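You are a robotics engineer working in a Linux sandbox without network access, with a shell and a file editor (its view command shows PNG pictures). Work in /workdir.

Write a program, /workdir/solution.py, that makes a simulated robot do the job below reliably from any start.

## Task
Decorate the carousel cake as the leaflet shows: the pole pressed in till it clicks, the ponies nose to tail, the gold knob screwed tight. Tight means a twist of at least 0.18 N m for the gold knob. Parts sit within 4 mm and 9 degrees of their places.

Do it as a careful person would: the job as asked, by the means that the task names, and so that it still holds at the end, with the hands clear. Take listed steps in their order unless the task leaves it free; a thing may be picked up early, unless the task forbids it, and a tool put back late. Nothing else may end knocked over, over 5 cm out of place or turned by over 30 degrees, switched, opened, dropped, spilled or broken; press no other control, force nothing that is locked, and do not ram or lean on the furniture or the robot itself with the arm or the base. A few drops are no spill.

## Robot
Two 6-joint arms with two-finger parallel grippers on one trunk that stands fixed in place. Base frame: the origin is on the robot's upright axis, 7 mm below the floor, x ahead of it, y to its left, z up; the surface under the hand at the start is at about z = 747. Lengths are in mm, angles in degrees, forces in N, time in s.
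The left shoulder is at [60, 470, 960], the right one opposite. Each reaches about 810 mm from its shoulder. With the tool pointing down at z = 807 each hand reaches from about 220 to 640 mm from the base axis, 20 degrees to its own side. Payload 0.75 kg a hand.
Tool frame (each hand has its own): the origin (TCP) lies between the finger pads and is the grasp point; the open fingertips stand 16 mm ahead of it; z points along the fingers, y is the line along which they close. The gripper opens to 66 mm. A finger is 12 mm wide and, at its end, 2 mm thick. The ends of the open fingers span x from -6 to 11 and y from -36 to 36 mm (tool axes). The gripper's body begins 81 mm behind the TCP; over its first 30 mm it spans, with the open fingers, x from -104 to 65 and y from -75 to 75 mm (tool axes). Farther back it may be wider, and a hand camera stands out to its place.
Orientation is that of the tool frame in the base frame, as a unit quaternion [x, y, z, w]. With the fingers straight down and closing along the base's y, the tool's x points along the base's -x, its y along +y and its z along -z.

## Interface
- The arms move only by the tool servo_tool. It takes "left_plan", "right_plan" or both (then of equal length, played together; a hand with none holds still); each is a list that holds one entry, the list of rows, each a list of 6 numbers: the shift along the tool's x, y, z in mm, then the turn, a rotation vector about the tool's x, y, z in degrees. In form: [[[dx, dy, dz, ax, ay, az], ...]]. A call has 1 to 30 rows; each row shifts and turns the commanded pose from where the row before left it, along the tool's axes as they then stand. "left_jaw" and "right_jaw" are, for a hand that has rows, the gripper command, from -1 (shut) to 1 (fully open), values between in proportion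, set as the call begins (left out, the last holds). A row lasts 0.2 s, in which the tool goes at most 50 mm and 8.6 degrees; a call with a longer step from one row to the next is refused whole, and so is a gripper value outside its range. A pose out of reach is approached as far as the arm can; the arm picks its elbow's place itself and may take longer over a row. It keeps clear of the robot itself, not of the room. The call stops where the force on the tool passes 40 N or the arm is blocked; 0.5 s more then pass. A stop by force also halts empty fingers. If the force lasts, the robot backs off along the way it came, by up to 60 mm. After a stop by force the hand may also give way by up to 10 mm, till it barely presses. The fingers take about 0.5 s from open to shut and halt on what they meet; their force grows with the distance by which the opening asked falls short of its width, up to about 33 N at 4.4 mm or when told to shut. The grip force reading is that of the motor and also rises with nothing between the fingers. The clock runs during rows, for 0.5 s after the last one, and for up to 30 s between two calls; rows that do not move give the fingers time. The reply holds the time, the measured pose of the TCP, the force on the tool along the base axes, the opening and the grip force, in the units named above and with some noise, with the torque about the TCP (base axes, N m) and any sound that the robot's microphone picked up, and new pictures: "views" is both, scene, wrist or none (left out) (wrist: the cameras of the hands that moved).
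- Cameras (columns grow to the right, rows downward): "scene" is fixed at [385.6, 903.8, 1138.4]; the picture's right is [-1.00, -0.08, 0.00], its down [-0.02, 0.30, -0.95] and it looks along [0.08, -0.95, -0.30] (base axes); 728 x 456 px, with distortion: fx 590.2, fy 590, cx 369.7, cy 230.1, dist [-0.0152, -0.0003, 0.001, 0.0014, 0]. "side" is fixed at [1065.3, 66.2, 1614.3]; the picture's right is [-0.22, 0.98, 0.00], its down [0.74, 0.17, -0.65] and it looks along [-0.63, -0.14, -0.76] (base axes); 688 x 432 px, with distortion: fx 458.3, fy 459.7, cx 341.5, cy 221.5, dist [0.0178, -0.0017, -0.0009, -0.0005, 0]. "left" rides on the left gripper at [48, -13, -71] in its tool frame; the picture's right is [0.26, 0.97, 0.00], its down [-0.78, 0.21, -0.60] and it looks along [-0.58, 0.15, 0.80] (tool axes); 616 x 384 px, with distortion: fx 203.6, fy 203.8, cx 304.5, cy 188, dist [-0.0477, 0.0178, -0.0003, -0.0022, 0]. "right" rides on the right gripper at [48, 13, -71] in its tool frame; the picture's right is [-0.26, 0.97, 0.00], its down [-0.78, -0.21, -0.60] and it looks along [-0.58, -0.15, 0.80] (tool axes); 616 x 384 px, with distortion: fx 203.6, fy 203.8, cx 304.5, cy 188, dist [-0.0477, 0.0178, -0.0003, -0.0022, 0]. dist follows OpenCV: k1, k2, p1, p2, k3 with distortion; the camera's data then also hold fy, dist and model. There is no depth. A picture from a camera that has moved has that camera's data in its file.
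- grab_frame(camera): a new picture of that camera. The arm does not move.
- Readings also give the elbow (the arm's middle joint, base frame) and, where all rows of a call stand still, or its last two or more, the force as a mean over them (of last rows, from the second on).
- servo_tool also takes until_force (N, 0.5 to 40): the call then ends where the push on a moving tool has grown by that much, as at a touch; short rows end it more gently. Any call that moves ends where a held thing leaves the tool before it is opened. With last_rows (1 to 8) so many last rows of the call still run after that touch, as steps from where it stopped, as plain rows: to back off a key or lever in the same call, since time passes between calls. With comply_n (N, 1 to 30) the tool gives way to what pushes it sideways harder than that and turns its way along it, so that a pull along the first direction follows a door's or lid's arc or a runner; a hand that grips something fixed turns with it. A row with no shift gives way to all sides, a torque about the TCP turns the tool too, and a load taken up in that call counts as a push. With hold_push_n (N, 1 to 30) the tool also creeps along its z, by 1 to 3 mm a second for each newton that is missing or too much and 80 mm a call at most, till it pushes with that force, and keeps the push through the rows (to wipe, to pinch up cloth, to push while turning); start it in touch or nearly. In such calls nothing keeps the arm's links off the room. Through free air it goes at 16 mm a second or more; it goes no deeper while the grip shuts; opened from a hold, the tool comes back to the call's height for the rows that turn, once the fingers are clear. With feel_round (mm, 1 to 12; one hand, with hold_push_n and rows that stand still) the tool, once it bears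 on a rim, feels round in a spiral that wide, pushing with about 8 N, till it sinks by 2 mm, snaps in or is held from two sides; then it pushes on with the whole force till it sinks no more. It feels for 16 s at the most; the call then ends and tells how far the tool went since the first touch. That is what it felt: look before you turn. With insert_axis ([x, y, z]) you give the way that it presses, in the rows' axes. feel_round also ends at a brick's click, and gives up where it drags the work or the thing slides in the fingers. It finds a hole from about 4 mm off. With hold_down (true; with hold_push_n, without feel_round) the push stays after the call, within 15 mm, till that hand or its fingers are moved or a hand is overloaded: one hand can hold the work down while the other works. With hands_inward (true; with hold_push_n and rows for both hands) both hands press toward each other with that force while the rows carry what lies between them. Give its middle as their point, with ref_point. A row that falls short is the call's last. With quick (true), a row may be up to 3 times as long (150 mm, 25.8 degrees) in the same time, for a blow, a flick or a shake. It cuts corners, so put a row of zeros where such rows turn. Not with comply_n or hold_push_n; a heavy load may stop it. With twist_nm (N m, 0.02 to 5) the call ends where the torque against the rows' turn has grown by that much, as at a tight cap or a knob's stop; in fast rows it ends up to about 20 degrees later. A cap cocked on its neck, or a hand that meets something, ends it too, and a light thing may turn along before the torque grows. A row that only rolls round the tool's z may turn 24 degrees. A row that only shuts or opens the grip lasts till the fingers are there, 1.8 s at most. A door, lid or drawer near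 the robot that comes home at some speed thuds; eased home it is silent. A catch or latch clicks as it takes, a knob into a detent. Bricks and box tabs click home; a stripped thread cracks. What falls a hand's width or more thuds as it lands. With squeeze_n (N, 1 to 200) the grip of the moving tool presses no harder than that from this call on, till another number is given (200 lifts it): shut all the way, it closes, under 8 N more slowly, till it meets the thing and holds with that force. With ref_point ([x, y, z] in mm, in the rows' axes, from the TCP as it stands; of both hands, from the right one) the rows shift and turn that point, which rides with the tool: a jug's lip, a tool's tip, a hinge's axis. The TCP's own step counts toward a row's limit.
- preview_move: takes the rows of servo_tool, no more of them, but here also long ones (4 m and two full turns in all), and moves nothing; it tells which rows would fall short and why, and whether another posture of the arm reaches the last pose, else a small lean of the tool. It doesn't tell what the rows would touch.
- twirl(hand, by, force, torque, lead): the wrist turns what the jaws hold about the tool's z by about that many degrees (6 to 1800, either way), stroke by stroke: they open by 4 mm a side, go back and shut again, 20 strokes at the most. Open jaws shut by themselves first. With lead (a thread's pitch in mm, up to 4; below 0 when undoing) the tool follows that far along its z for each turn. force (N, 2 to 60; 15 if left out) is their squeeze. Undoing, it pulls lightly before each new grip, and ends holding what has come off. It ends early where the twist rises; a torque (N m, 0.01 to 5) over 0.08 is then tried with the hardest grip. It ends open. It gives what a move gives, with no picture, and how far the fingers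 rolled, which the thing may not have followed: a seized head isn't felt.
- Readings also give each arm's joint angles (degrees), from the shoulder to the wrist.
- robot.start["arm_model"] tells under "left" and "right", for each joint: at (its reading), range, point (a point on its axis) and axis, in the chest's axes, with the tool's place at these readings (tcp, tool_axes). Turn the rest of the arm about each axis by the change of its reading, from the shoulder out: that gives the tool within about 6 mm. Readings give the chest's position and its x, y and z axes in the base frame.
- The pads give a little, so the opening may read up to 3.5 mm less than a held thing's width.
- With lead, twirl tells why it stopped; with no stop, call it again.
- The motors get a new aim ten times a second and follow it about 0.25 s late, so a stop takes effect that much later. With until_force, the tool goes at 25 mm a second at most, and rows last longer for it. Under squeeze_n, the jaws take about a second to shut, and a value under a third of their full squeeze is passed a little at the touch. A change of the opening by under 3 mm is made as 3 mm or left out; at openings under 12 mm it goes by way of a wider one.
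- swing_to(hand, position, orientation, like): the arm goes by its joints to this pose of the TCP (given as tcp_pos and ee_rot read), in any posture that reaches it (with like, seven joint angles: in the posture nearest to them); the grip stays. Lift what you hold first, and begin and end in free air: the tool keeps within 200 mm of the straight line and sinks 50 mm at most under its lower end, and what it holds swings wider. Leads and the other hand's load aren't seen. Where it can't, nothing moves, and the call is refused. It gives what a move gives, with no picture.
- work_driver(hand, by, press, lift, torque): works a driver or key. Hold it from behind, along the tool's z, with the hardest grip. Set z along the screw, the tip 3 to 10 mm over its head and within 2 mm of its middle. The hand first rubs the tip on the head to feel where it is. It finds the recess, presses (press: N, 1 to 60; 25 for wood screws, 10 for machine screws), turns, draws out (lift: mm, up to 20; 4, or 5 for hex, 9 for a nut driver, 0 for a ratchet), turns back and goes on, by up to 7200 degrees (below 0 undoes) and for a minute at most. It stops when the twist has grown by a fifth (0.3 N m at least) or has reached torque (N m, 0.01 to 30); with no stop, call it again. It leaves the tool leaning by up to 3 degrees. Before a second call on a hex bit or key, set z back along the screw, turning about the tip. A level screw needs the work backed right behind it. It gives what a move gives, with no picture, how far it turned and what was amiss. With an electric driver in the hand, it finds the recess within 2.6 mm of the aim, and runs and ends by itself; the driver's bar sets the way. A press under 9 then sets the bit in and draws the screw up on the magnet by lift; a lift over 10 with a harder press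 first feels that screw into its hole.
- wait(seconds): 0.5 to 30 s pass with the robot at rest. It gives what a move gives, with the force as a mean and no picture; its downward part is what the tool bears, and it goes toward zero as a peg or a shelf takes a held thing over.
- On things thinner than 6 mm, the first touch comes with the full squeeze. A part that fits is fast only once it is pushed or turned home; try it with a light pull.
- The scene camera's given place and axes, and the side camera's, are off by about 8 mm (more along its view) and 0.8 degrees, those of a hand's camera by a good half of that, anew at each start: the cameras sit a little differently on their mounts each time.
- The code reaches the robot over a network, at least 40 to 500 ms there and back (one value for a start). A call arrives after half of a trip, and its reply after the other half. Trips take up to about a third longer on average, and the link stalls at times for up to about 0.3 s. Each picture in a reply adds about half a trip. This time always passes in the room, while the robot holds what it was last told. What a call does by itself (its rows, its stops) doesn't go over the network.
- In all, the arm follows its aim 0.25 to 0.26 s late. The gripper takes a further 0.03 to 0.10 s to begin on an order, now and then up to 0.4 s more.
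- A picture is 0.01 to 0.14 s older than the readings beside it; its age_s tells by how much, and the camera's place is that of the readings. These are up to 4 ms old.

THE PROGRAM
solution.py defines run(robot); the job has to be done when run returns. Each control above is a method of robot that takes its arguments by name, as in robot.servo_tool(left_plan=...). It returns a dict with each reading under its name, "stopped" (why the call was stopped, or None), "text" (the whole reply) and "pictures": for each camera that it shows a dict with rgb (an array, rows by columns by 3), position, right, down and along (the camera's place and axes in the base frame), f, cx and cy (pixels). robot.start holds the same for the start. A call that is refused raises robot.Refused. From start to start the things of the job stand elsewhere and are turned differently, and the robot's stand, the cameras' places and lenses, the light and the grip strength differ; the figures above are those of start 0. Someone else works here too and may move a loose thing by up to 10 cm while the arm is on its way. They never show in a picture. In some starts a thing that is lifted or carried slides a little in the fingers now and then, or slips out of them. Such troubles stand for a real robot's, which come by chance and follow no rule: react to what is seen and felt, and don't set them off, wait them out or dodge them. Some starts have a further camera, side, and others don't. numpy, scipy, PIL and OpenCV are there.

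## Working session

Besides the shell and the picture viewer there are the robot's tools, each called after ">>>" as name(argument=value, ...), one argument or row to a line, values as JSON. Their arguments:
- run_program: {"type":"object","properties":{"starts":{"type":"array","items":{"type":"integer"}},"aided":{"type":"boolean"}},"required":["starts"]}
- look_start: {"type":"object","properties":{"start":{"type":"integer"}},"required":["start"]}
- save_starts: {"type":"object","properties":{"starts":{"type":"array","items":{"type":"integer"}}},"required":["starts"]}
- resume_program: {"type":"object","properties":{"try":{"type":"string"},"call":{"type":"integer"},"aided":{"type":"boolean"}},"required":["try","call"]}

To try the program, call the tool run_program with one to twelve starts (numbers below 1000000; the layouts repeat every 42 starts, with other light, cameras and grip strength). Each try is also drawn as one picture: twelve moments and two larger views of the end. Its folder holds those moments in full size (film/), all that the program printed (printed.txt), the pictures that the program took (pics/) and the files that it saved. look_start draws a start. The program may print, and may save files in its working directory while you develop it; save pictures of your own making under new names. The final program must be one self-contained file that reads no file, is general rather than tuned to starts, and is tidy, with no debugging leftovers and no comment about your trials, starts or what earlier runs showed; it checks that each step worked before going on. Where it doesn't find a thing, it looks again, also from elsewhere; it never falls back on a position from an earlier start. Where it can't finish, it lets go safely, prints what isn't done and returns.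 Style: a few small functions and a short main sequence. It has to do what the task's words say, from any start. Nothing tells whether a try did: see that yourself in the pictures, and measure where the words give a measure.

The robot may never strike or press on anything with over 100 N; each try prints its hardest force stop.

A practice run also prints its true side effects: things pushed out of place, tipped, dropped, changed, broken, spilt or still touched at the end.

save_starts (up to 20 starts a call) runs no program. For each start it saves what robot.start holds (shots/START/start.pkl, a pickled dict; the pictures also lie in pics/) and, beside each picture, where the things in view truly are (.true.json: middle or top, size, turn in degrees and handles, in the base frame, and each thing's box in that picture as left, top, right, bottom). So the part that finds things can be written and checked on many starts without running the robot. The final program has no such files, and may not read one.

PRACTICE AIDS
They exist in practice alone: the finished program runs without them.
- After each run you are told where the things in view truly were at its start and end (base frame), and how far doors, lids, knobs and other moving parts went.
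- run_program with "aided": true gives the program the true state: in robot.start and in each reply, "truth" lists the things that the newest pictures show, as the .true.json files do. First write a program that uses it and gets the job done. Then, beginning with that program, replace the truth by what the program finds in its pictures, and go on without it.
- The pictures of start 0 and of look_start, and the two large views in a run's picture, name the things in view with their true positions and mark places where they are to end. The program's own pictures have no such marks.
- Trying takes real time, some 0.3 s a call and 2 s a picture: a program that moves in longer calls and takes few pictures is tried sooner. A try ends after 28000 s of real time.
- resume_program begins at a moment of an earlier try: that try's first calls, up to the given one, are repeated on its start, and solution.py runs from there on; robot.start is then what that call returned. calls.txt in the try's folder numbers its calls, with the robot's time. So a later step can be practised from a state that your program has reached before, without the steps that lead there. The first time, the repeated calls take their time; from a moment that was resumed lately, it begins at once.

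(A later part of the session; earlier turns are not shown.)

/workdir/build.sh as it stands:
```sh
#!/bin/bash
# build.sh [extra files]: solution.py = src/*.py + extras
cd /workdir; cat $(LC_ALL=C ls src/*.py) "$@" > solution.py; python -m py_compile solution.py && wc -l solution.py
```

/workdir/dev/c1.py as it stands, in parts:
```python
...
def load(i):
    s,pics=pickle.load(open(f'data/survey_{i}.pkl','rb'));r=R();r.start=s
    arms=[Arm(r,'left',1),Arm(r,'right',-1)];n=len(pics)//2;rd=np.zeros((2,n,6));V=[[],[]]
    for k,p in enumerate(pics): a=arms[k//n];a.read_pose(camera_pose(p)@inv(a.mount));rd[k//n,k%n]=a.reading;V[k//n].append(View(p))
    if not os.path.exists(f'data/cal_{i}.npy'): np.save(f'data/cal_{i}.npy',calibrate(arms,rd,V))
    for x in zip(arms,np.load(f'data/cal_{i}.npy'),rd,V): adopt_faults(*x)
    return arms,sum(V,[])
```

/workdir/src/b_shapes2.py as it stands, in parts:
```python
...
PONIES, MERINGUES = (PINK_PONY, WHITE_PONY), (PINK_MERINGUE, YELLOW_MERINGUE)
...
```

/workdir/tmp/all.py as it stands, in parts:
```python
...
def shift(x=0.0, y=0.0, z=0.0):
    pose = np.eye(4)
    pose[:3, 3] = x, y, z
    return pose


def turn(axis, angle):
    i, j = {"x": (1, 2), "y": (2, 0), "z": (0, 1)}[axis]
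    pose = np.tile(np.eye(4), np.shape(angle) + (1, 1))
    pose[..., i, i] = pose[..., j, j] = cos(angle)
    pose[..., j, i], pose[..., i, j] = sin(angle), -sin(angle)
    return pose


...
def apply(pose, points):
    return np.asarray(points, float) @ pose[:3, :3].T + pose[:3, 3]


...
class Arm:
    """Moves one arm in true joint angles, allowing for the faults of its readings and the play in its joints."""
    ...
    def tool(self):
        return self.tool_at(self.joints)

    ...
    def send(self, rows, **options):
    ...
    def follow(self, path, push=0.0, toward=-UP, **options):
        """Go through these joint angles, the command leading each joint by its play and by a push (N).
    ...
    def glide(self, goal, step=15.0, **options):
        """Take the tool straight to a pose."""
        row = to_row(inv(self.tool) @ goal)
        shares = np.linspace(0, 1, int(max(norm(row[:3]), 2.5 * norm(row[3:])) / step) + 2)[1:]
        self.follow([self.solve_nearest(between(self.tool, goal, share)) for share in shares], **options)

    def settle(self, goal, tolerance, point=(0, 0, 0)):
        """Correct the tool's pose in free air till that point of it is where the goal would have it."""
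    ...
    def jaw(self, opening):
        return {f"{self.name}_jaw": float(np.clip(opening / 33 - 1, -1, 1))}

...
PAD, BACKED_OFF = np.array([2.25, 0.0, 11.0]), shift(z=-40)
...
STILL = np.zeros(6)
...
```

View /workdir/tmp/a.png

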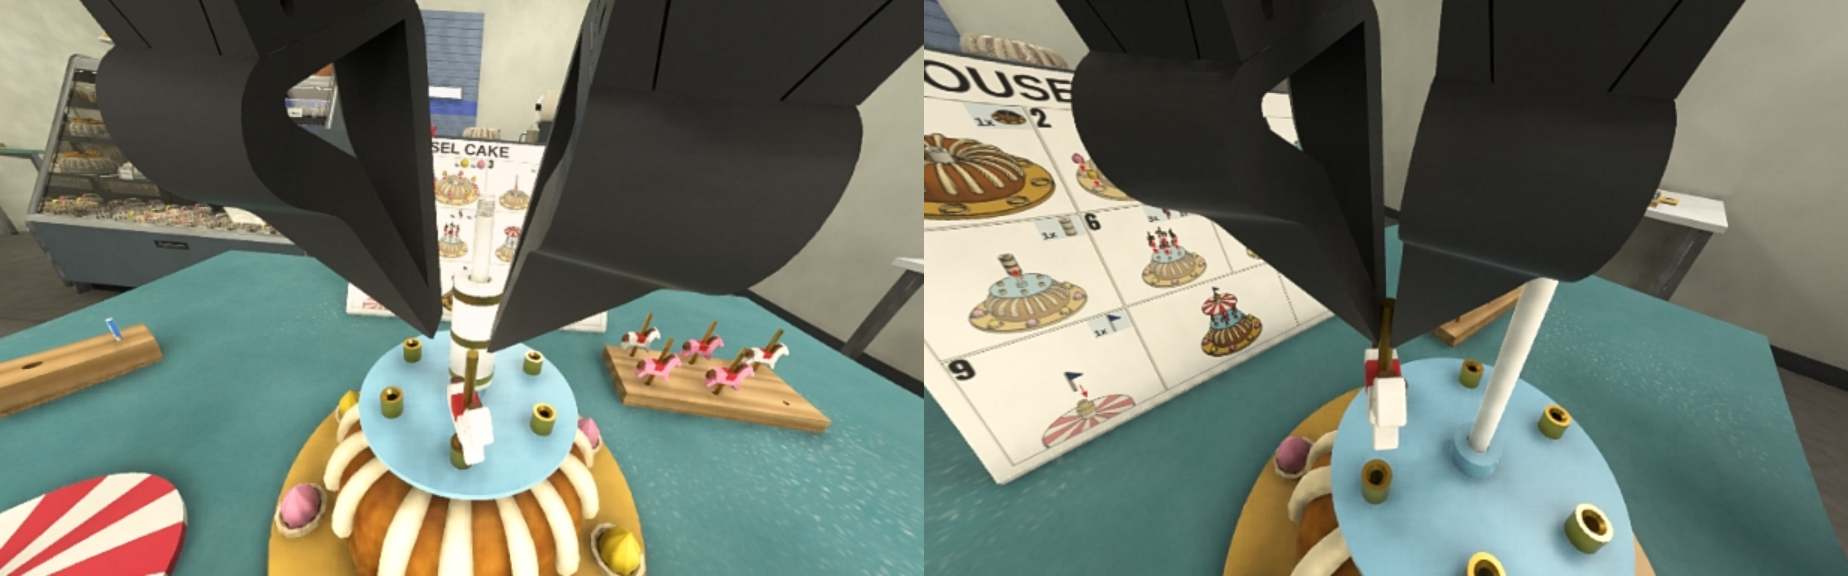

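```bash
cd /workdir && cat > solution.py <<'E'
def run(robot):
    s=robot.start
    print(s['text'][:900])
    for k in range(2):
        r=robot.grab_frame(camera='side' if k else 'scene')
        for x in r.get('truth',[]):
            if any(n in x['name'] for n in('barrel','deck')) or ('pony' in x['name'] and x['centre'][2]>850): print(x['name'],x['centre'],x['yaw'],x['tilt'])
E
```

```text
(no output)
```

>>> resume_program(
  try="074_start31",
  call=599,
  aided=true,
)

```text
start 31: the program ran to its end; ended at 1225 s after 2 calls; force stops 0; side effects: fair pony is still touched; picture: runs/075_start31/film.png
truly, at the start (base frame, mm): carousel ring cake middle [494.0, 7.0, 791.0], turned -88.0 degrees; carousel deck middle [525.0, 271.0, 754.0], turned -77.0 degrees; carousel barrel middle [626.0, -433.0, 782.0], turned 123.0 degrees; white sugar pony middle [660.0, -202.0, 791.0], turned -89.0 degrees; pink sugar pony middle [605.0, -280.0, 791.0], turned -89.0 degrees; white sugar pony middle [662.0, -358.0, 791.0], turned -89.0 degrees; pink sugar pony middle [661.0, -280.0, 791.0], turned -89.0 degrees; white sugar pony middle [606.0, -358.0, 791.0], turned -89.0 degrees; pink sugar pony middle [604.0, -202.0, 791.0], turned -89.0 degrees; striped canopy middle [333.0, 248.0, 764.0], turned -90.0 degrees; blue flag middle [520.0, 411.0, 777.0], turned -117.0 degrees; pink meringue middle [320.0, -138.0, 760.0], turned -20.0 degrees; yellow meringue middle [515.0, -211.0, 760.0], turned 44.0 degrees; pink meringue middle [393.0, -216.0, 760.0], turned -139.0 degrees; yellow meringue middle [399.0, -333.0, 760.0], turned -145.0 degrees; pink meringue middle [467.0, -224.0, 760.0], turned -142.0 degrees
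truly, at the end (base frame, mm): carousel ring cake middle [461.0, 2.0, 791.0], turned -87.0 degrees; carousel deck middle [461.0, 3.0, 883.0], turned -119.0 degrees; carousel barrel middle [461.0, 2.0, 926.0], turned 114.0 degrees; white sugar pony middle [660.0, -202.0, 791.0], turned -90.0 degrees; pink sugar pony middle [605.0, -280.0, 791.0], turned -90.0 degrees; white sugar pony middle [662.0, -358.0, 791.0], turned -90.0 degrees; pink sugar pony middle [661.0, -280.0, 791.0], turned -90.0 degrees; white sugar pony middle [401.0, 1.0, 919.0], turned -154.0 degrees; pink sugar pony middle [604.0, -202.0, 791.0], turned -90.0 degrees; striped canopy middle [333.0, 248.0, 764.0], turned -90.0 degrees; blue flag middle [520.0, 411.0, 777.0], turned -117.0 degrees; pink meringue middle [350.0, -51.0, 772.0], turned -160.0 degrees; yellow meringue middle [420.0, -114.0, 772.0], turned 62.0 degrees; pink meringue middle [571.0, 57.0, 772.0], turned 85.0 degrees; yellow meringue middle [578.0, -38.0, 772.0], turned 24.0 degrees; pink meringue middle [514.0, -108.0, 772.0], turned -171.0 degrees
t: 1223.9
left_tcp_pos: [399.7, 11.7, 955.8]
left_ee_rot: [0.017, 0.977, 0.018, 0.211]
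left_force: [0.3, -1.0, -8.1]
left_wrist_torque: [-0.1, -0.04, 0.07]
left_grip_width: 3.6
left_grip_force: 32.9
left_joint angles: [61.0, 38.0, 0.0, 56.3, -22.7, 76.0, 62.6]
left_elbow: [172.0, 268.0, 1159.9]
right_tcp_pos: [336.6, -471.8, 1061.8]
right_ee_rot: [0.007, 0.991, 0.003, 0.13]
right_force: [6.9, 0.3, 3.5]
right_wrist_torque: [-0.02, 0.14, -0.1]
right_grip_width: 14.4
right_grip_force: 0.1
right_joint angles: [-0.6, -25.5, 0.0, 115.8, 0.4, 74.7, 0.0]
right_elbow: [-15.0, -469.0, 1255.8]
left joints allow a turn about the tool's z of: [230.0, -110.0]
chest position: [-0.0, 0.1, 959.9]
chest axes: [[1.0, 0.0, 0.0], [0.0, 1.0, 0.0], [0.0, 0.0, 1.0]]
carousel deck [461.0, 3.0, 883.0] -119.0 2
carousel barrel [461.0, 2.0, 926.0] 114.0 1
white sugar pony [401.0, 1.0, 918.0] -154.0 8
carousel deck [461.0, 3.0, 883.0] -119.0 2
carousel barrel [461.0, 2.0, 926.0] 114.0 1
white sugar pony [401.0, 1.0, 918.0] -154.0 8
```

```bash
cd /workdir && cat > dev/lift0.py <<'E'


def run(robot):
    np.set_printoptions(precision=1,suppress=True,linewidth=200)
    import pickle
    st=dict(robot.start);st['pictures']=pickle.load(open('/workdir/shots/0/start.pkl','rb'))['pictures']
    class R: pass
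    r=R();r.start=st;r.servo_tool=robot.servo_tool;r.grab_frame=robot.grab_frame
    arm=Arm(r,'left',1)
    def show(tag):
        r=robot.grab_frame(camera='left')
        print(tag,r['left_tcp_pos'],r['left_grip_width'],[(x['name'][-4:],x['centre'],x['tilt']) for x in r['truth'] if 'deck' in x['name'] or ('pony' in x['name'] and x['centre'][2]>850)])
    show('before')
    arm.send([STILL],squeeze_n=PONIES[0].squeeze,**arm.jaw(0));show('grasped')
    s=arm.tool
    for z in (4,8,12,16,24,35):
        arm.glide(shift(z=z)@s,8);show(z)
E
./build.sh dev/lift0.py; grep -n -A14 -E "^def pony|PONY =|^DECK|^SOCKETS|^PONY_SEATS|^RACK" src/b_shapes2.py | head -90
```

```text
1745 solution.py
51:def pony_shape():
52-    return Shape([
53-        drum("gold", 2.45, 0, 80, sides=12),
54-        plate("sugar", 11, (-16, 42.5), (-12.4, 46.4), (8.5, 46.2), (12, 42.5), (12.6, 35), (9.4, 33), (-12, 32.8),
55-              (-14.8, 35)),
56-        plate("sugar", 8.3, (-15.2, 35.8), (-9.6, 31.7), (-15.7, 24.1), (-18.6, 25.1)),
57-        plate("sugar", 8.3, (8.1, 32.1), (13.3, 35.1), (17.2, 26.8), (15, 25.2)),
58-        plate("sugar", 8.1, (4, 45.3), (12.8, 40), (16, 55), (12, 59.8)),
59-        plate("sugar", 8.1, (12.8, 61.3), (21.7, 51.3), (20.2, 48), (12.8, 52.8)),
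60-        plate("red", 11.9, (-6.7, 47), (4.4, 47), (3.3, 39), (-5.5, 39)),
61-        plate("brown", 5, (-15.7, 45.4), (-21.2, 42), (-20.8, 33.7), (-14.9, 34.5)),
62-        plate("brown", 5, (2.7, 47), (8.5, 58.5), (11.5, 58.5), (6, 47))])
63-
64-
65-def holder_shape(x, y, height, holes, radius):
--
102:SOCKETS = circle(54, 4, 6)
103:PONY_SEATS = [upright(socket, 60 * number + 90) for number, socket in enumerate(SOCKETS)]
104:RACK_HOLES = [(x, y, 4) for x in (-28, 28) for y in (78, 0, -78)]
105-BLOCK_HOLES = circle(28, 4, 2)
106-
107-PLINTH = Kind("robot's plinth", Shape([box("hand", 110, 190, -600, 600, z, z + 9) for z in (790, 808, 826)], spacing=10))
108-CAKE = Kind("cake", cake_shape(), 45, (84,), 26)
109-LEAFLET = Kind("leaflet", Shape([plate("white", 422, (0, 0), (154, 267), (157, 265), (4, 0))], spacing=6), 360)
110:RACK = Kind("rack", holder_shape(48, 108.5, 19, RACK_HOLES, 3), 180)
111-BLOCK = Kind("block", holder_shape(55, 26, 31, BLOCK_HOLES, 3), 180)
112-PINK_MERINGUE = Kind("pink meringue", meringue_shape("pink"), 0, (5.5,), 24, 3, 5)
113-YELLOW_MERINGUE = Kind("yellow meringue", meringue_shape("yellow"), 0, (5.5,), 24, 3, 5)
114-POLE = Kind("pole", Shape([drum("white", 5, 0, 170), drum("white", 12, 22, 34)]), 0, (37,), 10, 22)
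115:DECK = Kind("deck", deck_shape(), 60, (6.5,), 24, 136, spins=(-15, 15, 30))
116-BARREL = Kind("barrel", Shape([drum("white", 15, 0, 72), drum("hole", 5.5, -0.05, 72.05)]
117-                              + [drum("gold", 15.1, z - 1.3, z + 1.3) for z in (6.5, 36, 65.5)]), 0, (50, 36), 30, 120)
118:PINK_PONY = Kind("pink pony", pony_shape(), 360, (64,), 5, 13)
119:WHITE_PONY = Kind("white pony", pony_shape(), 360, (64,), 5, 13)
120-CANOPY = Kind("canopy", canopy_shape(), 45, (24,), 24, 48, spins=(-15, 15))
121-KNOB = Kind("knob", Shape([drum("gold", 13.8, 0, 13.5), drum("gold", 8, 13.5, 27.5)]), 0, (3,), 27, 6)
122-FLAG = Kind("flag", Shape([drum("white", 2.5, 0, 54, sides=12), plate("blue", 2, (2, 34), (27, 44), (2, 54))]),
123-            360, (36,), 5, 14, spins=(-25, 25, -50, 50))
124-
125-KIT = ([CAKE, LEAFLET, DECK, CANOPY, RACK, BLOCK, BARREL, KNOB, POLE, FLAG]
126-       + [PINK_PONY, WHITE_PONY] * 3 + [PINK_MERINGUE, YELLOW_MERINGUE] * 4)
127-PONIES, MERINGUES = (PINK_PONY, WHITE_PONY), (PINK_MERINGUE, YELLOW_MERINGUE)
128-HOLES = {POLE: {BLOCK: BLOCK_HOLES + 5 * UP}, FLAG: {BLOCK: BLOCK_HOLES},
129-         **dict.fromkeys(PONIES, {RACK: RACK_HOLES, DECK: SOCKETS})}
```

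>>> resume_program(
  try="074_start31",
  call=597,
  aided=true,
)

```text
start 31: the program crashed; ended at 1221 s after 1 calls; force stops 0; side effects: none; picture: runs/076_start31/film.png
truly, at the start (base frame, mm): carousel ring cake middle [494.0, 7.0, 791.0], turned -88.0 degrees; carousel deck middle [525.0, 271.0, 754.0], turned -77.0 degrees; carousel barrel middle [626.0, -433.0, 782.0], turned 123.0 degrees; white sugar pony middle [660.0, -202.0, 791.0], turned -89.0 degrees; pink sugar pony middle [605.0, -280.0, 791.0], turned -89.0 degrees; white sugar pony middle [662.0, -358.0, 791.0], turned -89.0 degrees; pink sugar pony middle [661.0, -280.0, 791.0], turned -89.0 degrees; white sugar pony middle [606.0, -358.0, 791.0], turned -89.0 degrees; pink sugar pony middle [604.0, -202.0, 791.0], turned -89.0 degrees; striped canopy middle [333.0, 248.0, 764.0], turned -90.0 degrees; blue flag middle [520.0, 411.0, 777.0], turned -117.0 degrees; pink meringue middle [320.0, -138.0, 760.0], turned -20.0 degrees; yellow meringue middle [515.0, -211.0, 760.0], turned 44.0 degrees; pink meringue middle [393.0, -216.0, 760.0], turned -139.0 degrees; yellow meringue middle [399.0, -333.0, 760.0], turned -145.0 degrees; pink meringue middle [467.0, -224.0, 760.0], turned -142.0 degrees
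truly, at the end (base frame, mm): carousel ring cake middle [461.0, 2.0, 791.0], turned -87.0 degrees; carousel deck middle [461.0, 2.0, 856.0], turned -116.0 degrees; carousel barrel middle [461.0, 2.0, 900.0], turned 118.0 degrees; white sugar pony middle [660.0, -202.0, 791.0], turned -90.0 degrees; pink sugar pony middle [605.0, -280.0, 791.0], turned -90.0 degrees; white sugar pony middle [662.0, -358.0, 791.0], turned -90.0 degrees; pink sugar pony middle [661.0, -280.0, 791.0], turned -90.0 degrees; white sugar pony middle [402.0, -2.0, 892.0], turned -155.0 degrees; pink sugar pony middle [604.0, -202.0, 791.0], turned -90.0 degrees; striped canopy middle [333.0, 248.0, 764.0], turned -90.0 degrees; blue flag middle [520.0, 411.0, 777.0], turned -117.0 degrees; pink meringue middle [350.0, -51.0, 772.0], turned -160.0 degrees; yellow meringue middle [420.0, -114.0, 772.0], turned 62.0 degrees; pink meringue middle [571.0, 57.0, 772.0], turned 85.0 degrees; yellow meringue middle [578.0, -38.0, 772.0], turned 24.0 degrees; pink meringue middle [514.0, -108.0, 772.0], turned -171.0 degrees
Traceback (most recent call last):
  File "solution.py", line 1741, in run
    show('before')
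    ~~~~^^^^^^^^^^
  File "solution.py", line 1740, in show
    print(tag,r['left_tcp_pos'],r['left_grip_width'],[(x['name'][-4:],x['centre'],x['tilt']) for x in r['truth'] if 'deck' in x['name'] or ('pony' in x['name'] and x['centre'][2]>850)])
              ~^^^^^^^^^^^^^^^^
KeyError: 'left_tcp_pos'
```

```bash
cd /workdir && cat > dev/lift0.py <<'E'


def run(robot):
    np.set_printoptions(precision=1,suppress=True,linewidth=200)
    import pickle
    st=dict(robot.start);st['pictures']=pickle.load(open('/workdir/shots/0/start.pkl','rb'))['pictures']
    class R: pass
    r=R();r.start=st;r.servo_tool=robot.servo_tool;r.grab_frame=robot.grab_frame
    arm=Arm(r,'left',1)
    def show(tag):
        r=robot.grab_frame(camera='left')
        print(tag,arm.tool[:3,3],arm.opening,[(x['name'][-4:],x['centre'],x['tilt']) for x in r['truth'] if 'deck' in x['name'] or ('pony' in x['name'] and x['centre'][2]>850)])
    show('before');s=arm.tool
    for dx in (0,0,3,-3,-3,3,-5,5):
        arm.send([STILL],squeeze_n=PONIES[0].squeeze,**arm.jaw(0))
        arm.glide(shift(dx,0,35)@s,8);show('lift %d'%dx)
        arm.glide(s,3,push=.5)
        arm.follow([arm.joints]*2,**arm.jaw(17));arm.settle(s,1);show('   back')
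E
./build.sh dev/lift0.py
```

```text
1746 solution.py
```

>>> resume_program(
  try="074_start31",
  call=597,
  aided=true,
)

```text
start 31: the program ran to its end; ended at 1323 s after 82 calls; force stops 0; side effects: none; picture: runs/077_start31/film.png
truly, at the start (base frame, mm): carousel ring cake middle [494.0, 7.0, 791.0], turned -88.0 degrees; carousel deck middle [525.0, 271.0, 754.0], turned -77.0 degrees; carousel barrel middle [626.0, -433.0, 782.0], turned 123.0 degrees; white sugar pony middle [660.0, -202.0, 791.0], turned -89.0 degrees; pink sugar pony middle [605.0, -280.0, 791.0], turned -89.0 degrees; white sugar pony middle [662.0, -358.0, 791.0], turned -89.0 degrees; pink sugar pony middle [661.0, -280.0, 791.0], turned -89.0 degrees; white sugar pony middle [606.0, -358.0, 791.0], turned -89.0 degrees; pink sugar pony middle [604.0, -202.0, 791.0], turned -89.0 degrees; striped canopy middle [333.0, 248.0, 764.0], turned -90.0 degrees; blue flag middle [520.0, 411.0, 777.0], turned -117.0 degrees; pink meringue middle [320.0, -138.0, 760.0], turned -20.0 degrees; yellow meringue middle [515.0, -211.0, 760.0], turned 44.0 degrees; pink meringue middle [393.0, -216.0, 760.0], turned -139.0 degrees; yellow meringue middle [399.0, -333.0, 760.0], turned -145.0 degrees; pink meringue middle [467.0, -224.0, 760.0], turned -142.0 degrees
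truly, at the end (base frame, mm): carousel ring cake middle [461.0, 2.0, 791.0], turned -87.0 degrees; carousel deck middle [461.0, 2.0, 856.0], turned -116.0 degrees; carousel barrel middle [461.0, 2.0, 900.0], turned 118.0 degrees; white sugar pony middle [660.0, -202.0, 791.0], turned -90.0 degrees; pink sugar pony middle [605.0, -280.0, 791.0], turned -90.0 degrees; white sugar pony middle [662.0, -358.0, 791.0], turned -90.0 degrees; pink sugar pony middle [661.0, -280.0, 791.0], turned -90.0 degrees; white sugar pony middle [326.0, -19.0, 764.0], turned 60.0 degrees; pink sugar pony middle [604.0, -202.0, 791.0], turned -90.0 degrees; striped canopy middle [333.0, 248.0, 764.0], turned -90.0 degrees; blue flag middle [520.0, 411.0, 777.0], turned -117.0 degrees; pink meringue middle [351.0, -52.0, 772.0], turned -157.0 degrees; yellow meringue middle [420.0, -114.0, 772.0], turned 62.0 degrees; pink meringue middle [571.0, 57.0, 772.0], turned 85.0 degrees; yellow meringue middle [578.0, -38.0, 772.0], turned 24.0 degrees; pink meringue middle [514.0, -108.0, 772.0], turned -171.0 degrees
before [400.3   9.6 930.6] 17.0 [('deck', [461.0, 2.0, 856.0], 0), ('pony', [402.0, -2.0, 892.0], 9)]
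lift 0 [399.9  12.7 948.9] 3.6 [('deck', [461.0, 2.0, 875.0], 3), ('pony', [401.0, 2.0, 911.0], 8)]
   back [400.8  10.4 930.1] 17.5 [('deck', [461.0, 2.0, 856.0], 0), ('pony', [401.0, -1.0, 892.0], 9)]
lift 0 [399.1   9.4 960.4] 3.6 [('deck', [460.0, 2.0, 856.0], 0), ('pony', [400.0, -1.0, 923.0], 8)]
   back [401.5  10.1 930.7] 17.5 [('deck', [461.0, 2.0, 856.0], 0)]
lift 3 [401.2  10.7 960.3] 0.0 [('deck', [461.0, 2.0, 856.0], 0)]
   back [400.1   9.8 929.6] 17.0 [('deck', [461.0, 2.0, 856.0], 0)]
lift -3 [397.4  11.4 964.1] 0.0 [('deck', [461.0, 2.0, 856.0], 0)]
   back [400.1   9.  931. ] 17.0 [('deck', [461.0, 2.0, 856.0], 0)]
lift -3 [397.4  11.6 964.9] 0.0 [('deck', [461.0, 2.0, 856.0], 0)]
   back [399.8   9.4 930. ] 17.0 [('deck', [461.0, 2.0, 856.0], 0)]
lift 3 [400.7   9.9 961.8] 0.0 [('deck', [461.0, 2.0, 856.0], 0)]
   back [400.9   9.3 930.6] 17.0 [('deck', [461.0, 2.0, 856.0], 0)]
lift -5 [395.7  10.4 964.8] 0.0 [('deck', [461.0, 2.0, 856.0], 0)]
   back [400.6   9.4 931.2] 17.0 [('deck', [461.0, 2.0, 856.0], 0)]
lift 5 [405.   10.9 962.3] 0.0 [('deck', [461.0, 2.0, 856.0], 0)]
   back [400.    9.9 932.4] 17.0 [('deck', [461.0, 2.0, 856.0], 0)]
```

```bash
cd /workdir && cat > dev/lift0.py <<'E'


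def run(robot):
    np.set_printoptions(precision=1,suppress=True,linewidth=200)
    import pickle
    st=dict(robot.start);st['pictures']=pickle.load(open('/workdir/shots/0/start.pkl','rb'))['pictures']
    class R: pass
    r=R();r.start=st;r.servo_tool=robot.servo_tool;r.grab_frame=robot.grab_frame
    arm=Arm(r,'left',1)
    def see():
        r=robot.grab_frame(camera='left')
        return [(x['name'][-4:],int(x['centre'][2]),x['tilt']) for x in r['truth'] if 'deck' in x['name'] or ('pony' in x['name'] and x['centre'][2]>850)]
    s=arm.tool;peg=shift(*apply(s,PAD)+[9,0,-57])
    for a in (0,3,0,6,0,9,0,3,6,9,14,14,20,20,-2,-2):
        b=see()
        arm.send([STILL],squeeze_n=PONIES[0].squeeze,**arm.jaw(0))
        t=peg@turn('y',a)@inv(peg)@s
        if a: arm.glide(t,8)
        arm.glide(shift(0,0,9)@t,8)
        if (arm.tool-t)[2,3]<5: arm.glide(shift(0,0,9)@t,8)
        print(a,b[1:],see(),apply(arm.tool,PAD)-apply(t,PAD))
        arm.glide(t,3,push=.5);arm.glide(s,3,push=.5)
        arm.follow([arm.joints]*2,**arm.jaw(17));arm.settle(s,1)
E
./build.sh dev/lift0.py
```

```text
1751 solution.py
```

>>> resume_program(
  try="074_start31",
  call=597,
  aided=true,
)

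```text
start 31: the program ran to its end; ended at 1421 s after 171 calls; force stops 0; side effects: none; picture: runs/078_start31/film.png
truly, at the start (base frame, mm): carousel ring cake middle [494.0, 7.0, 791.0], turned -88.0 degrees; carousel deck middle [525.0, 271.0, 754.0], turned -77.0 degrees; carousel barrel middle [626.0, -433.0, 782.0], turned 123.0 degrees; white sugar pony middle [660.0, -202.0, 791.0], turned -89.0 degrees; pink sugar pony middle [605.0, -280.0, 791.0], turned -89.0 degrees; white sugar pony middle [662.0, -358.0, 791.0], turned -89.0 degrees; pink sugar pony middle [661.0, -280.0, 791.0], turned -89.0 degrees; white sugar pony middle [606.0, -358.0, 791.0], turned -89.0 degrees; pink sugar pony middle [604.0, -202.0, 791.0], turned -89.0 degrees; striped canopy middle [333.0, 248.0, 764.0], turned -90.0 degrees; blue flag middle [520.0, 411.0, 777.0], turned -117.0 degrees; pink meringue middle [320.0, -138.0, 760.0], turned -20.0 degrees; yellow meringue middle [515.0, -211.0, 760.0], turned 44.0 degrees; pink meringue middle [393.0, -216.0, 760.0], turned -139.0 degrees; yellow meringue middle [399.0, -333.0, 760.0], turned -145.0 degrees; pink meringue middle [467.0, -224.0, 760.0], turned -142.0 degrees
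truly, at the end (base frame, mm): carousel ring cake middle [461.0, 2.0, 791.0], turned -87.0 degrees; carousel deck middle [461.0, 2.0, 856.0], turned -117.0 degrees; carousel barrel middle [461.0, 2.0, 900.0], turned 118.0 degrees; white sugar pony middle [660.0, -202.0, 791.0], turned -90.0 degrees; pink sugar pony middle [605.0, -280.0, 791.0], turned -90.0 degrees; white sugar pony middle [662.0, -358.0, 791.0], turned -90.0 degrees; pink sugar pony middle [661.0, -280.0, 791.0], turned -90.0 degrees; white sugar pony middle [401.0, -2.0, 891.0], turned -164.0 degrees; pink sugar pony middle [604.0, -202.0, 791.0], turned -90.0 degrees; striped canopy middle [333.0, 248.0, 764.0], turned -90.0 degrees; blue flag middle [520.0, 411.0, 777.0], turned -117.0 degrees; pink meringue middle [350.0, -51.0, 772.0], turned -160.0 degrees; yellow meringue middle [420.0, -114.0, 772.0], turned 62.0 degrees; pink meringue middle [571.0, 57.0, 772.0], turned 85.0 degrees; yellow meringue middle [578.0, -38.0, 772.0], turned 24.0 degrees; pink meringue middle [514.0, -108.0, 772.0], turned -171.0 degrees
0 [('pony', 892, 9)] [('deck', 862, 1), ('pony', 897, 8)] [-0.   1.6  4.9]
3 [('pony', 892, 9)] [('deck', 856, 0), ('pony', 897, 6)] [ 0.3 -1.1  6. ]
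0 [('pony', 891, 9)] [('deck', 865, 1), ('pony', 901, 9)] [-0.8 -0.4  9.1]
6 [('pony', 891, 9)] [('deck', 856, 0), ('pony', 900, 3)] [-0.3  1.1  8.3]
0 [('pony', 891, 9)] [('deck', 856, 0), ('pony', 897, 9)] [-0.1  1.   5.2]
9 [('pony', 891, 9)] [('deck', 856, 0), ('pony', 899, 1)] [ 0.7 -0.2  8.8]
0 [('pony', 891, 9)] [('deck', 856, 0), ('pony', 898, 9)] [-1.   0.3  6.5]
3 [('pony', 891, 9)] [('deck', 856, 0), ('pony', 900, 6)] [-0.7 -0.8  8.3]
6 [('pony', 891, 9)] [('deck', 856, 0), ('pony', 897, 4)] [-0.1  0.1  8.1]
9 [('pony', 891, 9)] [('deck', 856, 0), ('pony', 899, 2)] [0.4 1.3 8.5]
14 [('pony', 891, 9)] [('deck', 856, 0), ('pony', 894, 5)] [-1.3  0.4  6.2]
14 [('pony', 892, 9)] [('deck', 856, 0), ('pony', 896, 5)] [-0.4  0.3  7. ]
20 [('pony', 891, 9)] [('deck', 856, 0), ('pony', 896, 10)] [-1.1  2.6  8.7]
20 [('pony', 892, 8)] [('deck', 856, 0), ('pony', 898, 10)] [-1.6  0.2 10.2]
-2 [('pony', 892, 8)] [('deck', 864, 1), ('pony', 899, 10)] [-0.5  0.9  7.9]
-2 [('pony', 892, 9)] [('deck', 861, 1), ('pony', 895, 10)] [0.6 1.3 5.1]
```

```bash
cd /workdir && python - <<'E'
import glob,pickle,numpy as np
for f in sorted(glob.glob('runs/*/truth_end.pkl')):
    T=pickle.load(open(f,'rb'))
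    d=[t for t in T if 'deck' in t['name'] and t['centre'][2]>820]
    P=[t for t in T if 'pony' in t['name'] and t['centre'][2]>850]
    if d and len(P)>=4: print(f.split('/')[1],[(t['tilt'],round(float(np.hypot(*(np.array(t['centre'])-d[0]['centre'])[:2])))) for t in P])
print(P[:1])
E
ls runs/074_start30/pics | grep true | head -3; ls runs/078_start31 runs/078_start31/pics | head -20; ls -t notes* *.md 2>/dev/null
```

```text
034_start12 [(8, 52), (90, 26), (10, 48), (10, 51)]
034_start13 [(8, 52), (8, 59), (8, 52), (8, 52), (8, 56), (8, 56)]
034_start14 [(9, 57), (9, 57), (9, 51), (9, 52), (9, 57), (9, 51)]
034_start15 [(8, 57), (8, 57), (8, 59), (8, 52), (8, 51), (8, 59)]
034_start16 [(8, 57), (8, 52), (9, 57), (9, 51), (9, 51), (9, 57)]
034_start17 [(9, 57), (8, 52), (9, 57), (9, 59), (9, 58), (9, 58)]
035_start12 [(8, 51), (8, 57), (8, 57), (8, 56), (7, 59), (8, 57)]
035_start14 [(8, 52), (8, 57), (8, 57), (8, 53), (8, 55), (8, 56)]
035_start17 [(8, 56), (8, 57), (7, 55), (8, 56), (8, 59), (8, 52)]
035_start18 [(0, 54), (7, 57), (8, 57), (7, 55), (8, 57), (8, 53)]
035_start19 [(8, 57), (8, 58), (8, 57), (8, 57), (7, 55), (8, 52)]
035_start20 [(8, 52), (8, 57), (7, 59), (8, 49), (8, 52), (8, 56)]
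035_start21 [(8, 51), (8, 57), (8, 57), (8, 56), (8, 52), (8, 49)]
035_start22 [(8, 57), (8, 56), (8, 57), (8, 57), (8, 57), (8, 52)]
042_start2 [(8, 52), (8, 57), (8, 52), (8, 56), (8, 59), (8, 49)]
042_start23 [(8, 52), (8, 51), (8, 56), (8, 52), (8, 56), (8, 52)]
042_start24 [(8, 57), (8, 59), (8, 57), (7, 54), (8, 51), (8, 52)]
042_start26 [(8, 56), (8, 52), (8, 56), (8, 51), (7, 54), (8, 57)]
042_start27 [(8, 51), (7, 55), (8, 51), (8, 56), (8, 57), (8, 52)]
042_start28 [(8, 53), (8, 56), (8, 57), (8, 57), (8, 59), (8, 49)]
042_start29 [(8, 57), (7, 57), (7, 54), (8, 57), (8, 57), (7, 54)]
045_start25 [(8, 56), (8, 57), (8, 49), (8, 57), (8, 52), (8, 56)]
045_start29 [(8, 57), (8, 57), (8, 50), (8, 55), (8, 52), (8, 57)]
045_start42 [(8, 51), (8, 57), (8, 57), (8, 56), (8, 52), (8, 57)]
045_start43 [(8, 52), (8, 52), (8, 55), (8, 56), (8, 49), (8, 58)]
045_start45 [(8, 55), (9, 51), (8, 52), (8, 52), (8, 52), (8, 57)]
045_start46 [(8, 52), (8, 49), (8, 59), (8, 52), (8, 59), (8, 57)]
045_start47 [(8, 52), (8, 58), (8, 56), (8, 52), (8, 56), (8, 57)]
045_start48 [(8, 51), (8, 59), (8, 52), (8, 56), (9, 57), (8, 52)]
047_start12609 [(8, 57), (8, 58), (8, 51), (8, 51), (8, 56), (8, 57)]
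047_start16810 [(8, 52), (8, 51), (8, 52), (8, 52), (8, 51), (8, 52)]
047_start21011 [(8, 57), (8, 57), (8, 49), (8, 52), (8, 57), (8, 51)]
047_start25212 [(8, 52), (7, 51), (8, 49), (8, 56), (8, 56), (8, 57)]
047_start29413 [(8, 57), (8, 52), (8, 57), (8, 57), (8, 56), (8, 56)]
047_start33616 [(8, 56), (8, 59), (7, 59), (8, 57), (8, 52), (8, 52)]
047_start4207 [(8, 57), (8, 50), (8, 56), (8, 56), (8, 57), (8, 52)]
047_start8408 [(8, 55), (8, 57), (8, 59), (8, 52), (8, 57), (8, 56)]
048_start56 [(8, 51), (8, 59), (8, 57), (8, 56), (8, 56), (8, 57)]
048_start60 [(8, 57), (8, 58), (8, 50), (8, 52), (8, 59), (8, 57)]
[]
runs/078_start31:
calls.txt
film
film.png
pics
printed.txt
solution.py

runs/078_start31/pics:
655_left.json
655_left.png
659_left.json
659_left.png
663_left.json
663_left.png
668_left.json
668_left.png
679_left.json
679_left.png
683_left.json
```

```bash
cd /workdir && python -c "
import cv2,numpy as np
I=[]
for s in (30,32,33,35):
    im=cv2.imread(sorted(__import__('glob').glob(f'runs/074_start{s}/film/*.png'))[-1]);print(im.shape)
    h=cv2.cvtColor(im,cv2.COLOR_BGR2HSV);m=(h[...,0]>95)&(h[...,0]<108)&(h[...,1]>50)&(h[...,1]<130)&(h[...,2]>190);m[:int(im.shape[0]*.3)]=0
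    y,x=np.median(np.argwhere(m),axis=0).astype(int);I.append(cv2.resize(im[y-100:y+30,x-60:x+60],None,fx=4,fy=4,interpolation=cv2.INTER_CUBIC))
cv2.imwrite('tmp/a.png',np.hstack(I))"; sed -n 25,50p src/b_shapes2.py
```

```text
(400, 640, 3)
(400, 640, 3)
(400, 640, 3)
(400, 640, 3)
    section = [(r, 0, z) for r, z in ((22, BOARD), (94, BOARD), (104, 30), (104, 50), (96, 68), (79, 81), (58, 83),
                                      (38, 74), (22, 52))]
    solids += lofted("cake", [apply(turn("z", angle), section) for angle in range(0, 361, 20)])
    for ring in RINGS:
        solids += [drum("ring", 17.7, BOARD, 16.5, at=ring, sides=12),
                   drum("board", 13.1, 16.5, 16.55, at=ring, sides=12)]
    shape = Shape(solids)
    radii = norm(shape.points[:, :2], axis=1)
    shape.sharp = (radii > 105) | (radii < 20) & (shape.points[:, 2] > 65)   # the sponge has no exact outline
    return shape


def deck_shape():
    return Shape([drum("sky", 74, 0, 4, sides=48), drum("sky", 12, 4, 16), drum("hole", 5.5, 16, 16.05)]
                 + [drum("gold", 7.1, 4, 17, at=socket, sides=16) for socket in SOCKETS])


def canopy_shape():
    solids = [drum("white", 78, 0, 7.5, sides=32), drum("white", 78, 7.5, 21.7, 12, sides=32),
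              drum("white", 12, 21.7, 36), drum("hole", 5.5, 36, 36.05)]
    section = [[12.05, 0, 21.75], [78.05, 0, 7.55], [78.05, 0, 0], [12.05, 0, 0]]
    for stripe in range(0, 360, 45):
        solids += lofted("red", [apply(turn("z", stripe + angle), section) for angle in (0, 11.25, 22.5)])
    return Shape(solids)
```

View /workdir/tmp/a.png

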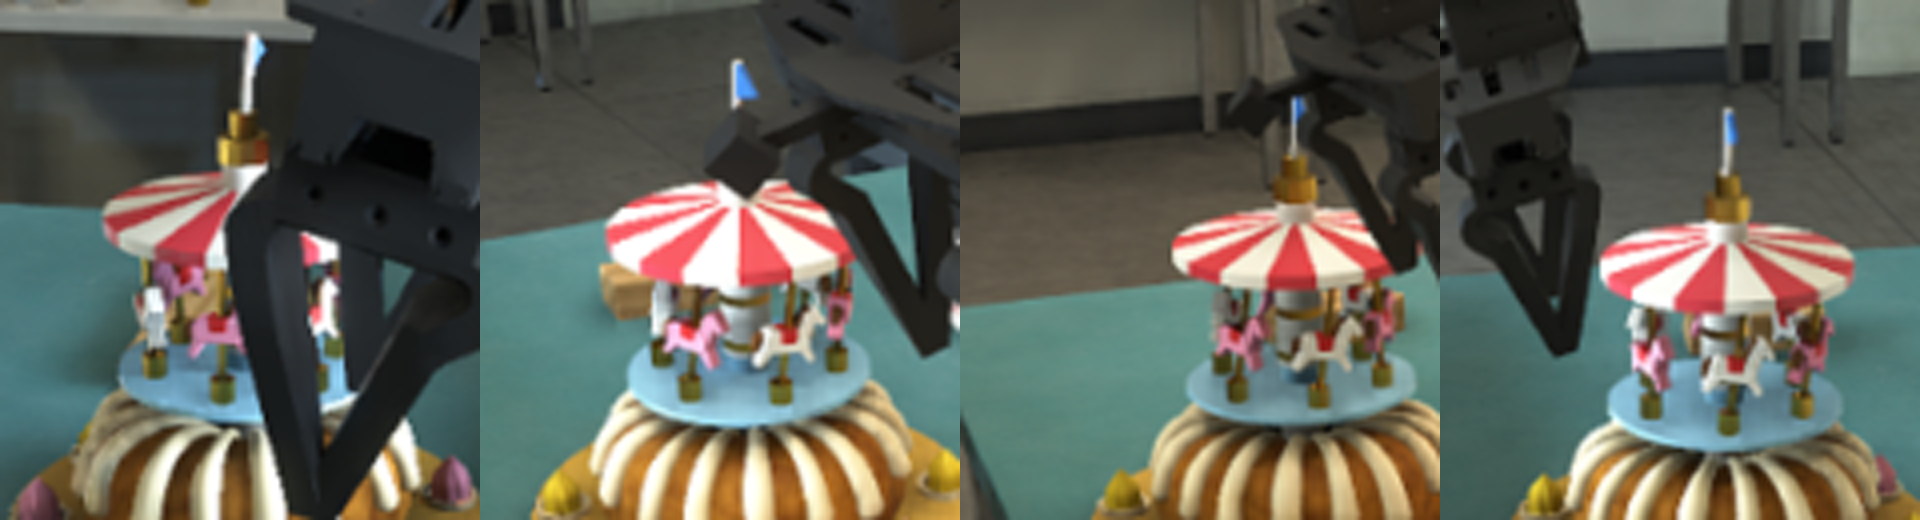

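```bash
cd /workdir && cat src/g_plan.py && grep -n -A8 -E "^def (from_row|upright|unit|turn|shift|between)" src/a_geometry.py && grep -n -A6 "^def fit_shape" src/c_vision.py
```

```text
# ---------------------------------------------------------------- planning

PAD, BACKED_OFF = np.array([2.25, 0.0, 11.0]), shift(z=-40)
SPARE, HOPELESS, TURN_STEP = 10, 25, 7.5
AZIMUTHS, LEANS = np.arange(0, 360, TURN_STEP), np.arange(-21, 71, 7)


def crowding(bodies, points, table, margin):
    """A cost that is 0 while the bodies keep that margin from the points and the table, and great if they touch."""
    gaps = np.concatenate([np.r_[shape.gaps(apply(inv(pose), points), margin),
                                 min((shape.points @ pose[2, :3]).min() + pose[2, 3] - table, margin)]
                           for shape, pose in bodies])
    return ((1 - gaps / margin) ** 2).sum() + 10 * np.maximum(1 - gaps, 0).sum()


def strain(joints):
    """A cost for joint angles near or past their limits."""
    margin = joint_margin(joints)
    return np.where(margin < 0, np.inf, (np.maximum(20 - margin, 0) / 12) ** 2 + (joints[..., 3] / 150) ** 2)


@lru_cache(maxsize=None)
def grips_on(kind):
    """The tool's poses in the frame of a gripped thing, by height, lean and azimuth."""
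    return np.array([[shift(z=height + 5 * cos(lean) + 5 * abs(sin(lean))) @ pointing(AZIMUTHS, lean) @ shift(*-PAD)
                      for lean in LEANS] for height in kind.grips])


def unseen(arm, tools, point, bodies):
    """For each pose of the tool, whether the point is out of its camera's picture or behind one of the bodies."""
    cameras = tools @ arm.mount
    x, y, z = np.moveaxis(inv(cameras)[..., :3, :] @ [*point, 1], -1, 0)
    hidden, sights = (abs(x) > 1.3 * z) | (abs(y) > 0.78 * z), cameras[..., :3, 3].reshape(-1, 3) - point
    for shape, pose in bodies:
        reach = shape.cast(apply(inv(pose), point), unit(sights) @ pose[:3, :3])[0]
        hidden |= (reach < norm(sights, axis=1)).reshape(z.shape)
    return hidden


@lru_cache(maxsize=None)
def own_costs(kind, arm):
    """How awkward each grip is on a thing by itself.

    A thin thing should not hide its foot and its hole from the camera, nor be turned by the fingers as they shut.
    """
    grips, cloud = grips_on(kind), kind.shape.cloud
    costs, sides = np.zeros(grips.shape[:3]), cloud[norm(cloud[:, :2], axis=1) > kind.width]
    for index in np.ndindex(costs.shape):
        costs[index] = crowding([(hand_shape(kind.width + SPARE, arm.side), grips[index])], cloud, -np.inf, 12)
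        if not kind.stands:
            eye = (grips[index] @ arm.mount)[:3, 3]
            costs[index] += 2 * (kind.shape.cast(eye, unit(np.outer([3, -12], UP) - eye))[0] < norm(eye) - 18).sum()
            costs[index] += 2 * (crowding([(hand_shape(kind.width), grips[index])], sides, -np.inf, 1) > 7)
    if kind is FLAG:   # its pennant has to lie straight between the fingers, and not cover its stick
        costs += 30 * abs(sin(AZIMUTHS)) + 3 * np.outer(LEANS < 14, AZIMUTHS == 180)
    return costs - costs.min() + ((LEANS[:, None] - 15) / 60) ** 2 + 0.2 * np.arange(len(grips))[:, None, None]


def place_costs(scene, arm, thing, pose, rise):
    """How awkward each grip is for the arm, with the thing at that pose and risen above it."""
    tools, points = pose @ grips_on(thing.kind), scene.cloud(thing)
    points = points[norm(points - pose[:3, 3], axis=1) < 400]
    stages = arm.solve(tools), arm.solve(tools @ BACKED_OFF)
    costs = np.maximum(strain(stages[0]), strain(arm.solve(shift(z=rise) @ tools)))
    for snag in arm.snags:
        costs += 6 * np.exp(-(((tools - snag) / [0.8, 0.8, 0.8, 60]) ** 2).sum((-1, -2)))
    costs[costs + own_costs(thing.kind, arm) > HOPELESS] = np.inf
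    for index in zip(*np.nonzero(costs < np.inf)):
        costs[index] += np.nanmax([crowding(arm.bodies(joints[index], thing.kind.width + SPARE), points, scene.table, 12)
                                   for joints in stages])
    return costs


def entry_costs(scene, arm, thing, pose):
    """A cost for each grip with which the hand would not see the hole or the pin for a thing at that pose."""
    kind, mouth = thing.kind, pose @ shift(z=thing.kind.depth + 2)
    hidden = unseen(arm, mouth @ shift(z=10) @ grips_on(kind), mouth[:3, 3], scene.bodies(thing))
    return hidden * 6 * (kind.depth > 5 and not kind.wide)


def obstacles(scene, arm):
    other = scene.other(arm)
    return np.concatenate([scene.cloud(arm.held)] + [apply(pose, shape.cloud)
                                                     for shape, pose in other.bodies(other.joints, other.opening)])


def travel(scene, arm, goal, opening=None):
    """Go to these joint angles by the route that keeps the hand and its load best clear of everything."""
    points, width = obstacles(scene, arm), opening or arm.opening

    def raised(joints, height):
        tool = arm.tool_at(joints)
        joints = arm.solve_nearest(shift(z=max(scene.table + height - tool[2, 3], 0)) @ tool, 600)
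        return np.clip(joints, JOINT_LOW - 3, JOINT_HIGH + 3)

    def cost(route):
        total = 0
        for start, end in zip([arm.joints] + route, route):
            for joints in stretch(start, end, 20, 8):
                load = [(arm.held.kind.shape, arm.tool_at(joints) @ arm.grip)] if arm.held else []
                total += 0.02 + crowding(arm.bodies(joints, width) + load, points, scene.table, 30)
        return total

    routes = [[raised(arm.joints, height), *detour, raised(goal, height), goal]
              for height in (130, 190, 250, 310, 370, 430) for detour in ([], [raised(HOME, height)])]
    arm.sweep(min([[goal]] + routes, key=cost), **(arm.jaw(opening) if opening else {}))
42:def unit(vectors):
43-    return vectors / (norm(vectors, axis=-1, keepdims=True) + 1e-12)
44-
45-
46:def shift(x=0.0, y=0.0, z=0.0):
47-    pose = np.eye(4)
48-    pose[:3, 3] = x, y, z
49-    return pose
50-
51-
52:def turn(axis, angle):
53-    i, j = {"x": (1, 2), "y": (2, 0), "z": (0, 1)}[axis]
54-    pose = np.tile(np.eye(4), np.shape(angle) + (1, 1))
55-    pose[..., i, i] = pose[..., j, j] = cos(angle)
56-    pose[..., j, i], pose[..., i, j] = sin(angle), -sin(angle)
57-    return pose
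58-
59-
60:def from_row(row):
61-    """The pose for a shift and a rotation vector."""
62-    pose = shift(*row[:3])
63-    pose[:3, :3] = cv2.Rodrigues(np.radians(row[3:6]))[0]
64-    return pose
65-
66-
67-def to_row(pose):
68-    return np.r_[pose[:3, 3], Rotation.from_matrix(pose[:3, :3]).as_rotvec(degrees=True)]
--
75:def upright(point, yaw=0.0):
76-    return shift(*point) @ turn("z", yaw)
77-
78-
79-def yaw_of(pose):
80-    return atan2(pose[1, 0], pose[0, 0])
81-
82-
83-def tilt_of(pose):
--
87:def between(start, end, share):
88-    return start @ from_row(to_row(inv(start) @ end) * share)
89-
90-
91-def camera_pose(picture):
92-    pose = shift(*picture["position"])
93-    pose[:3, :3] = Rotation.from_matrix(np.c_[picture["right"], picture["down"], picture["along"]]).as_matrix()
94-    return pose
95-
165:def fit_shape(shape, pose, spread, views, others, table, frame=None):
166-    """Fit a shape to the views near a pose. spread: how far it may lie off, along and about the frame's axes.
167-
168-    Gives the pose and the share of its edges that were seen there.
169-    """
170-    frame = upright(pose[:3, 3]) if frame is None else frame
171-    spread, local = np.maximum(spread, 1e-3), inv(frame) @ pose
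```

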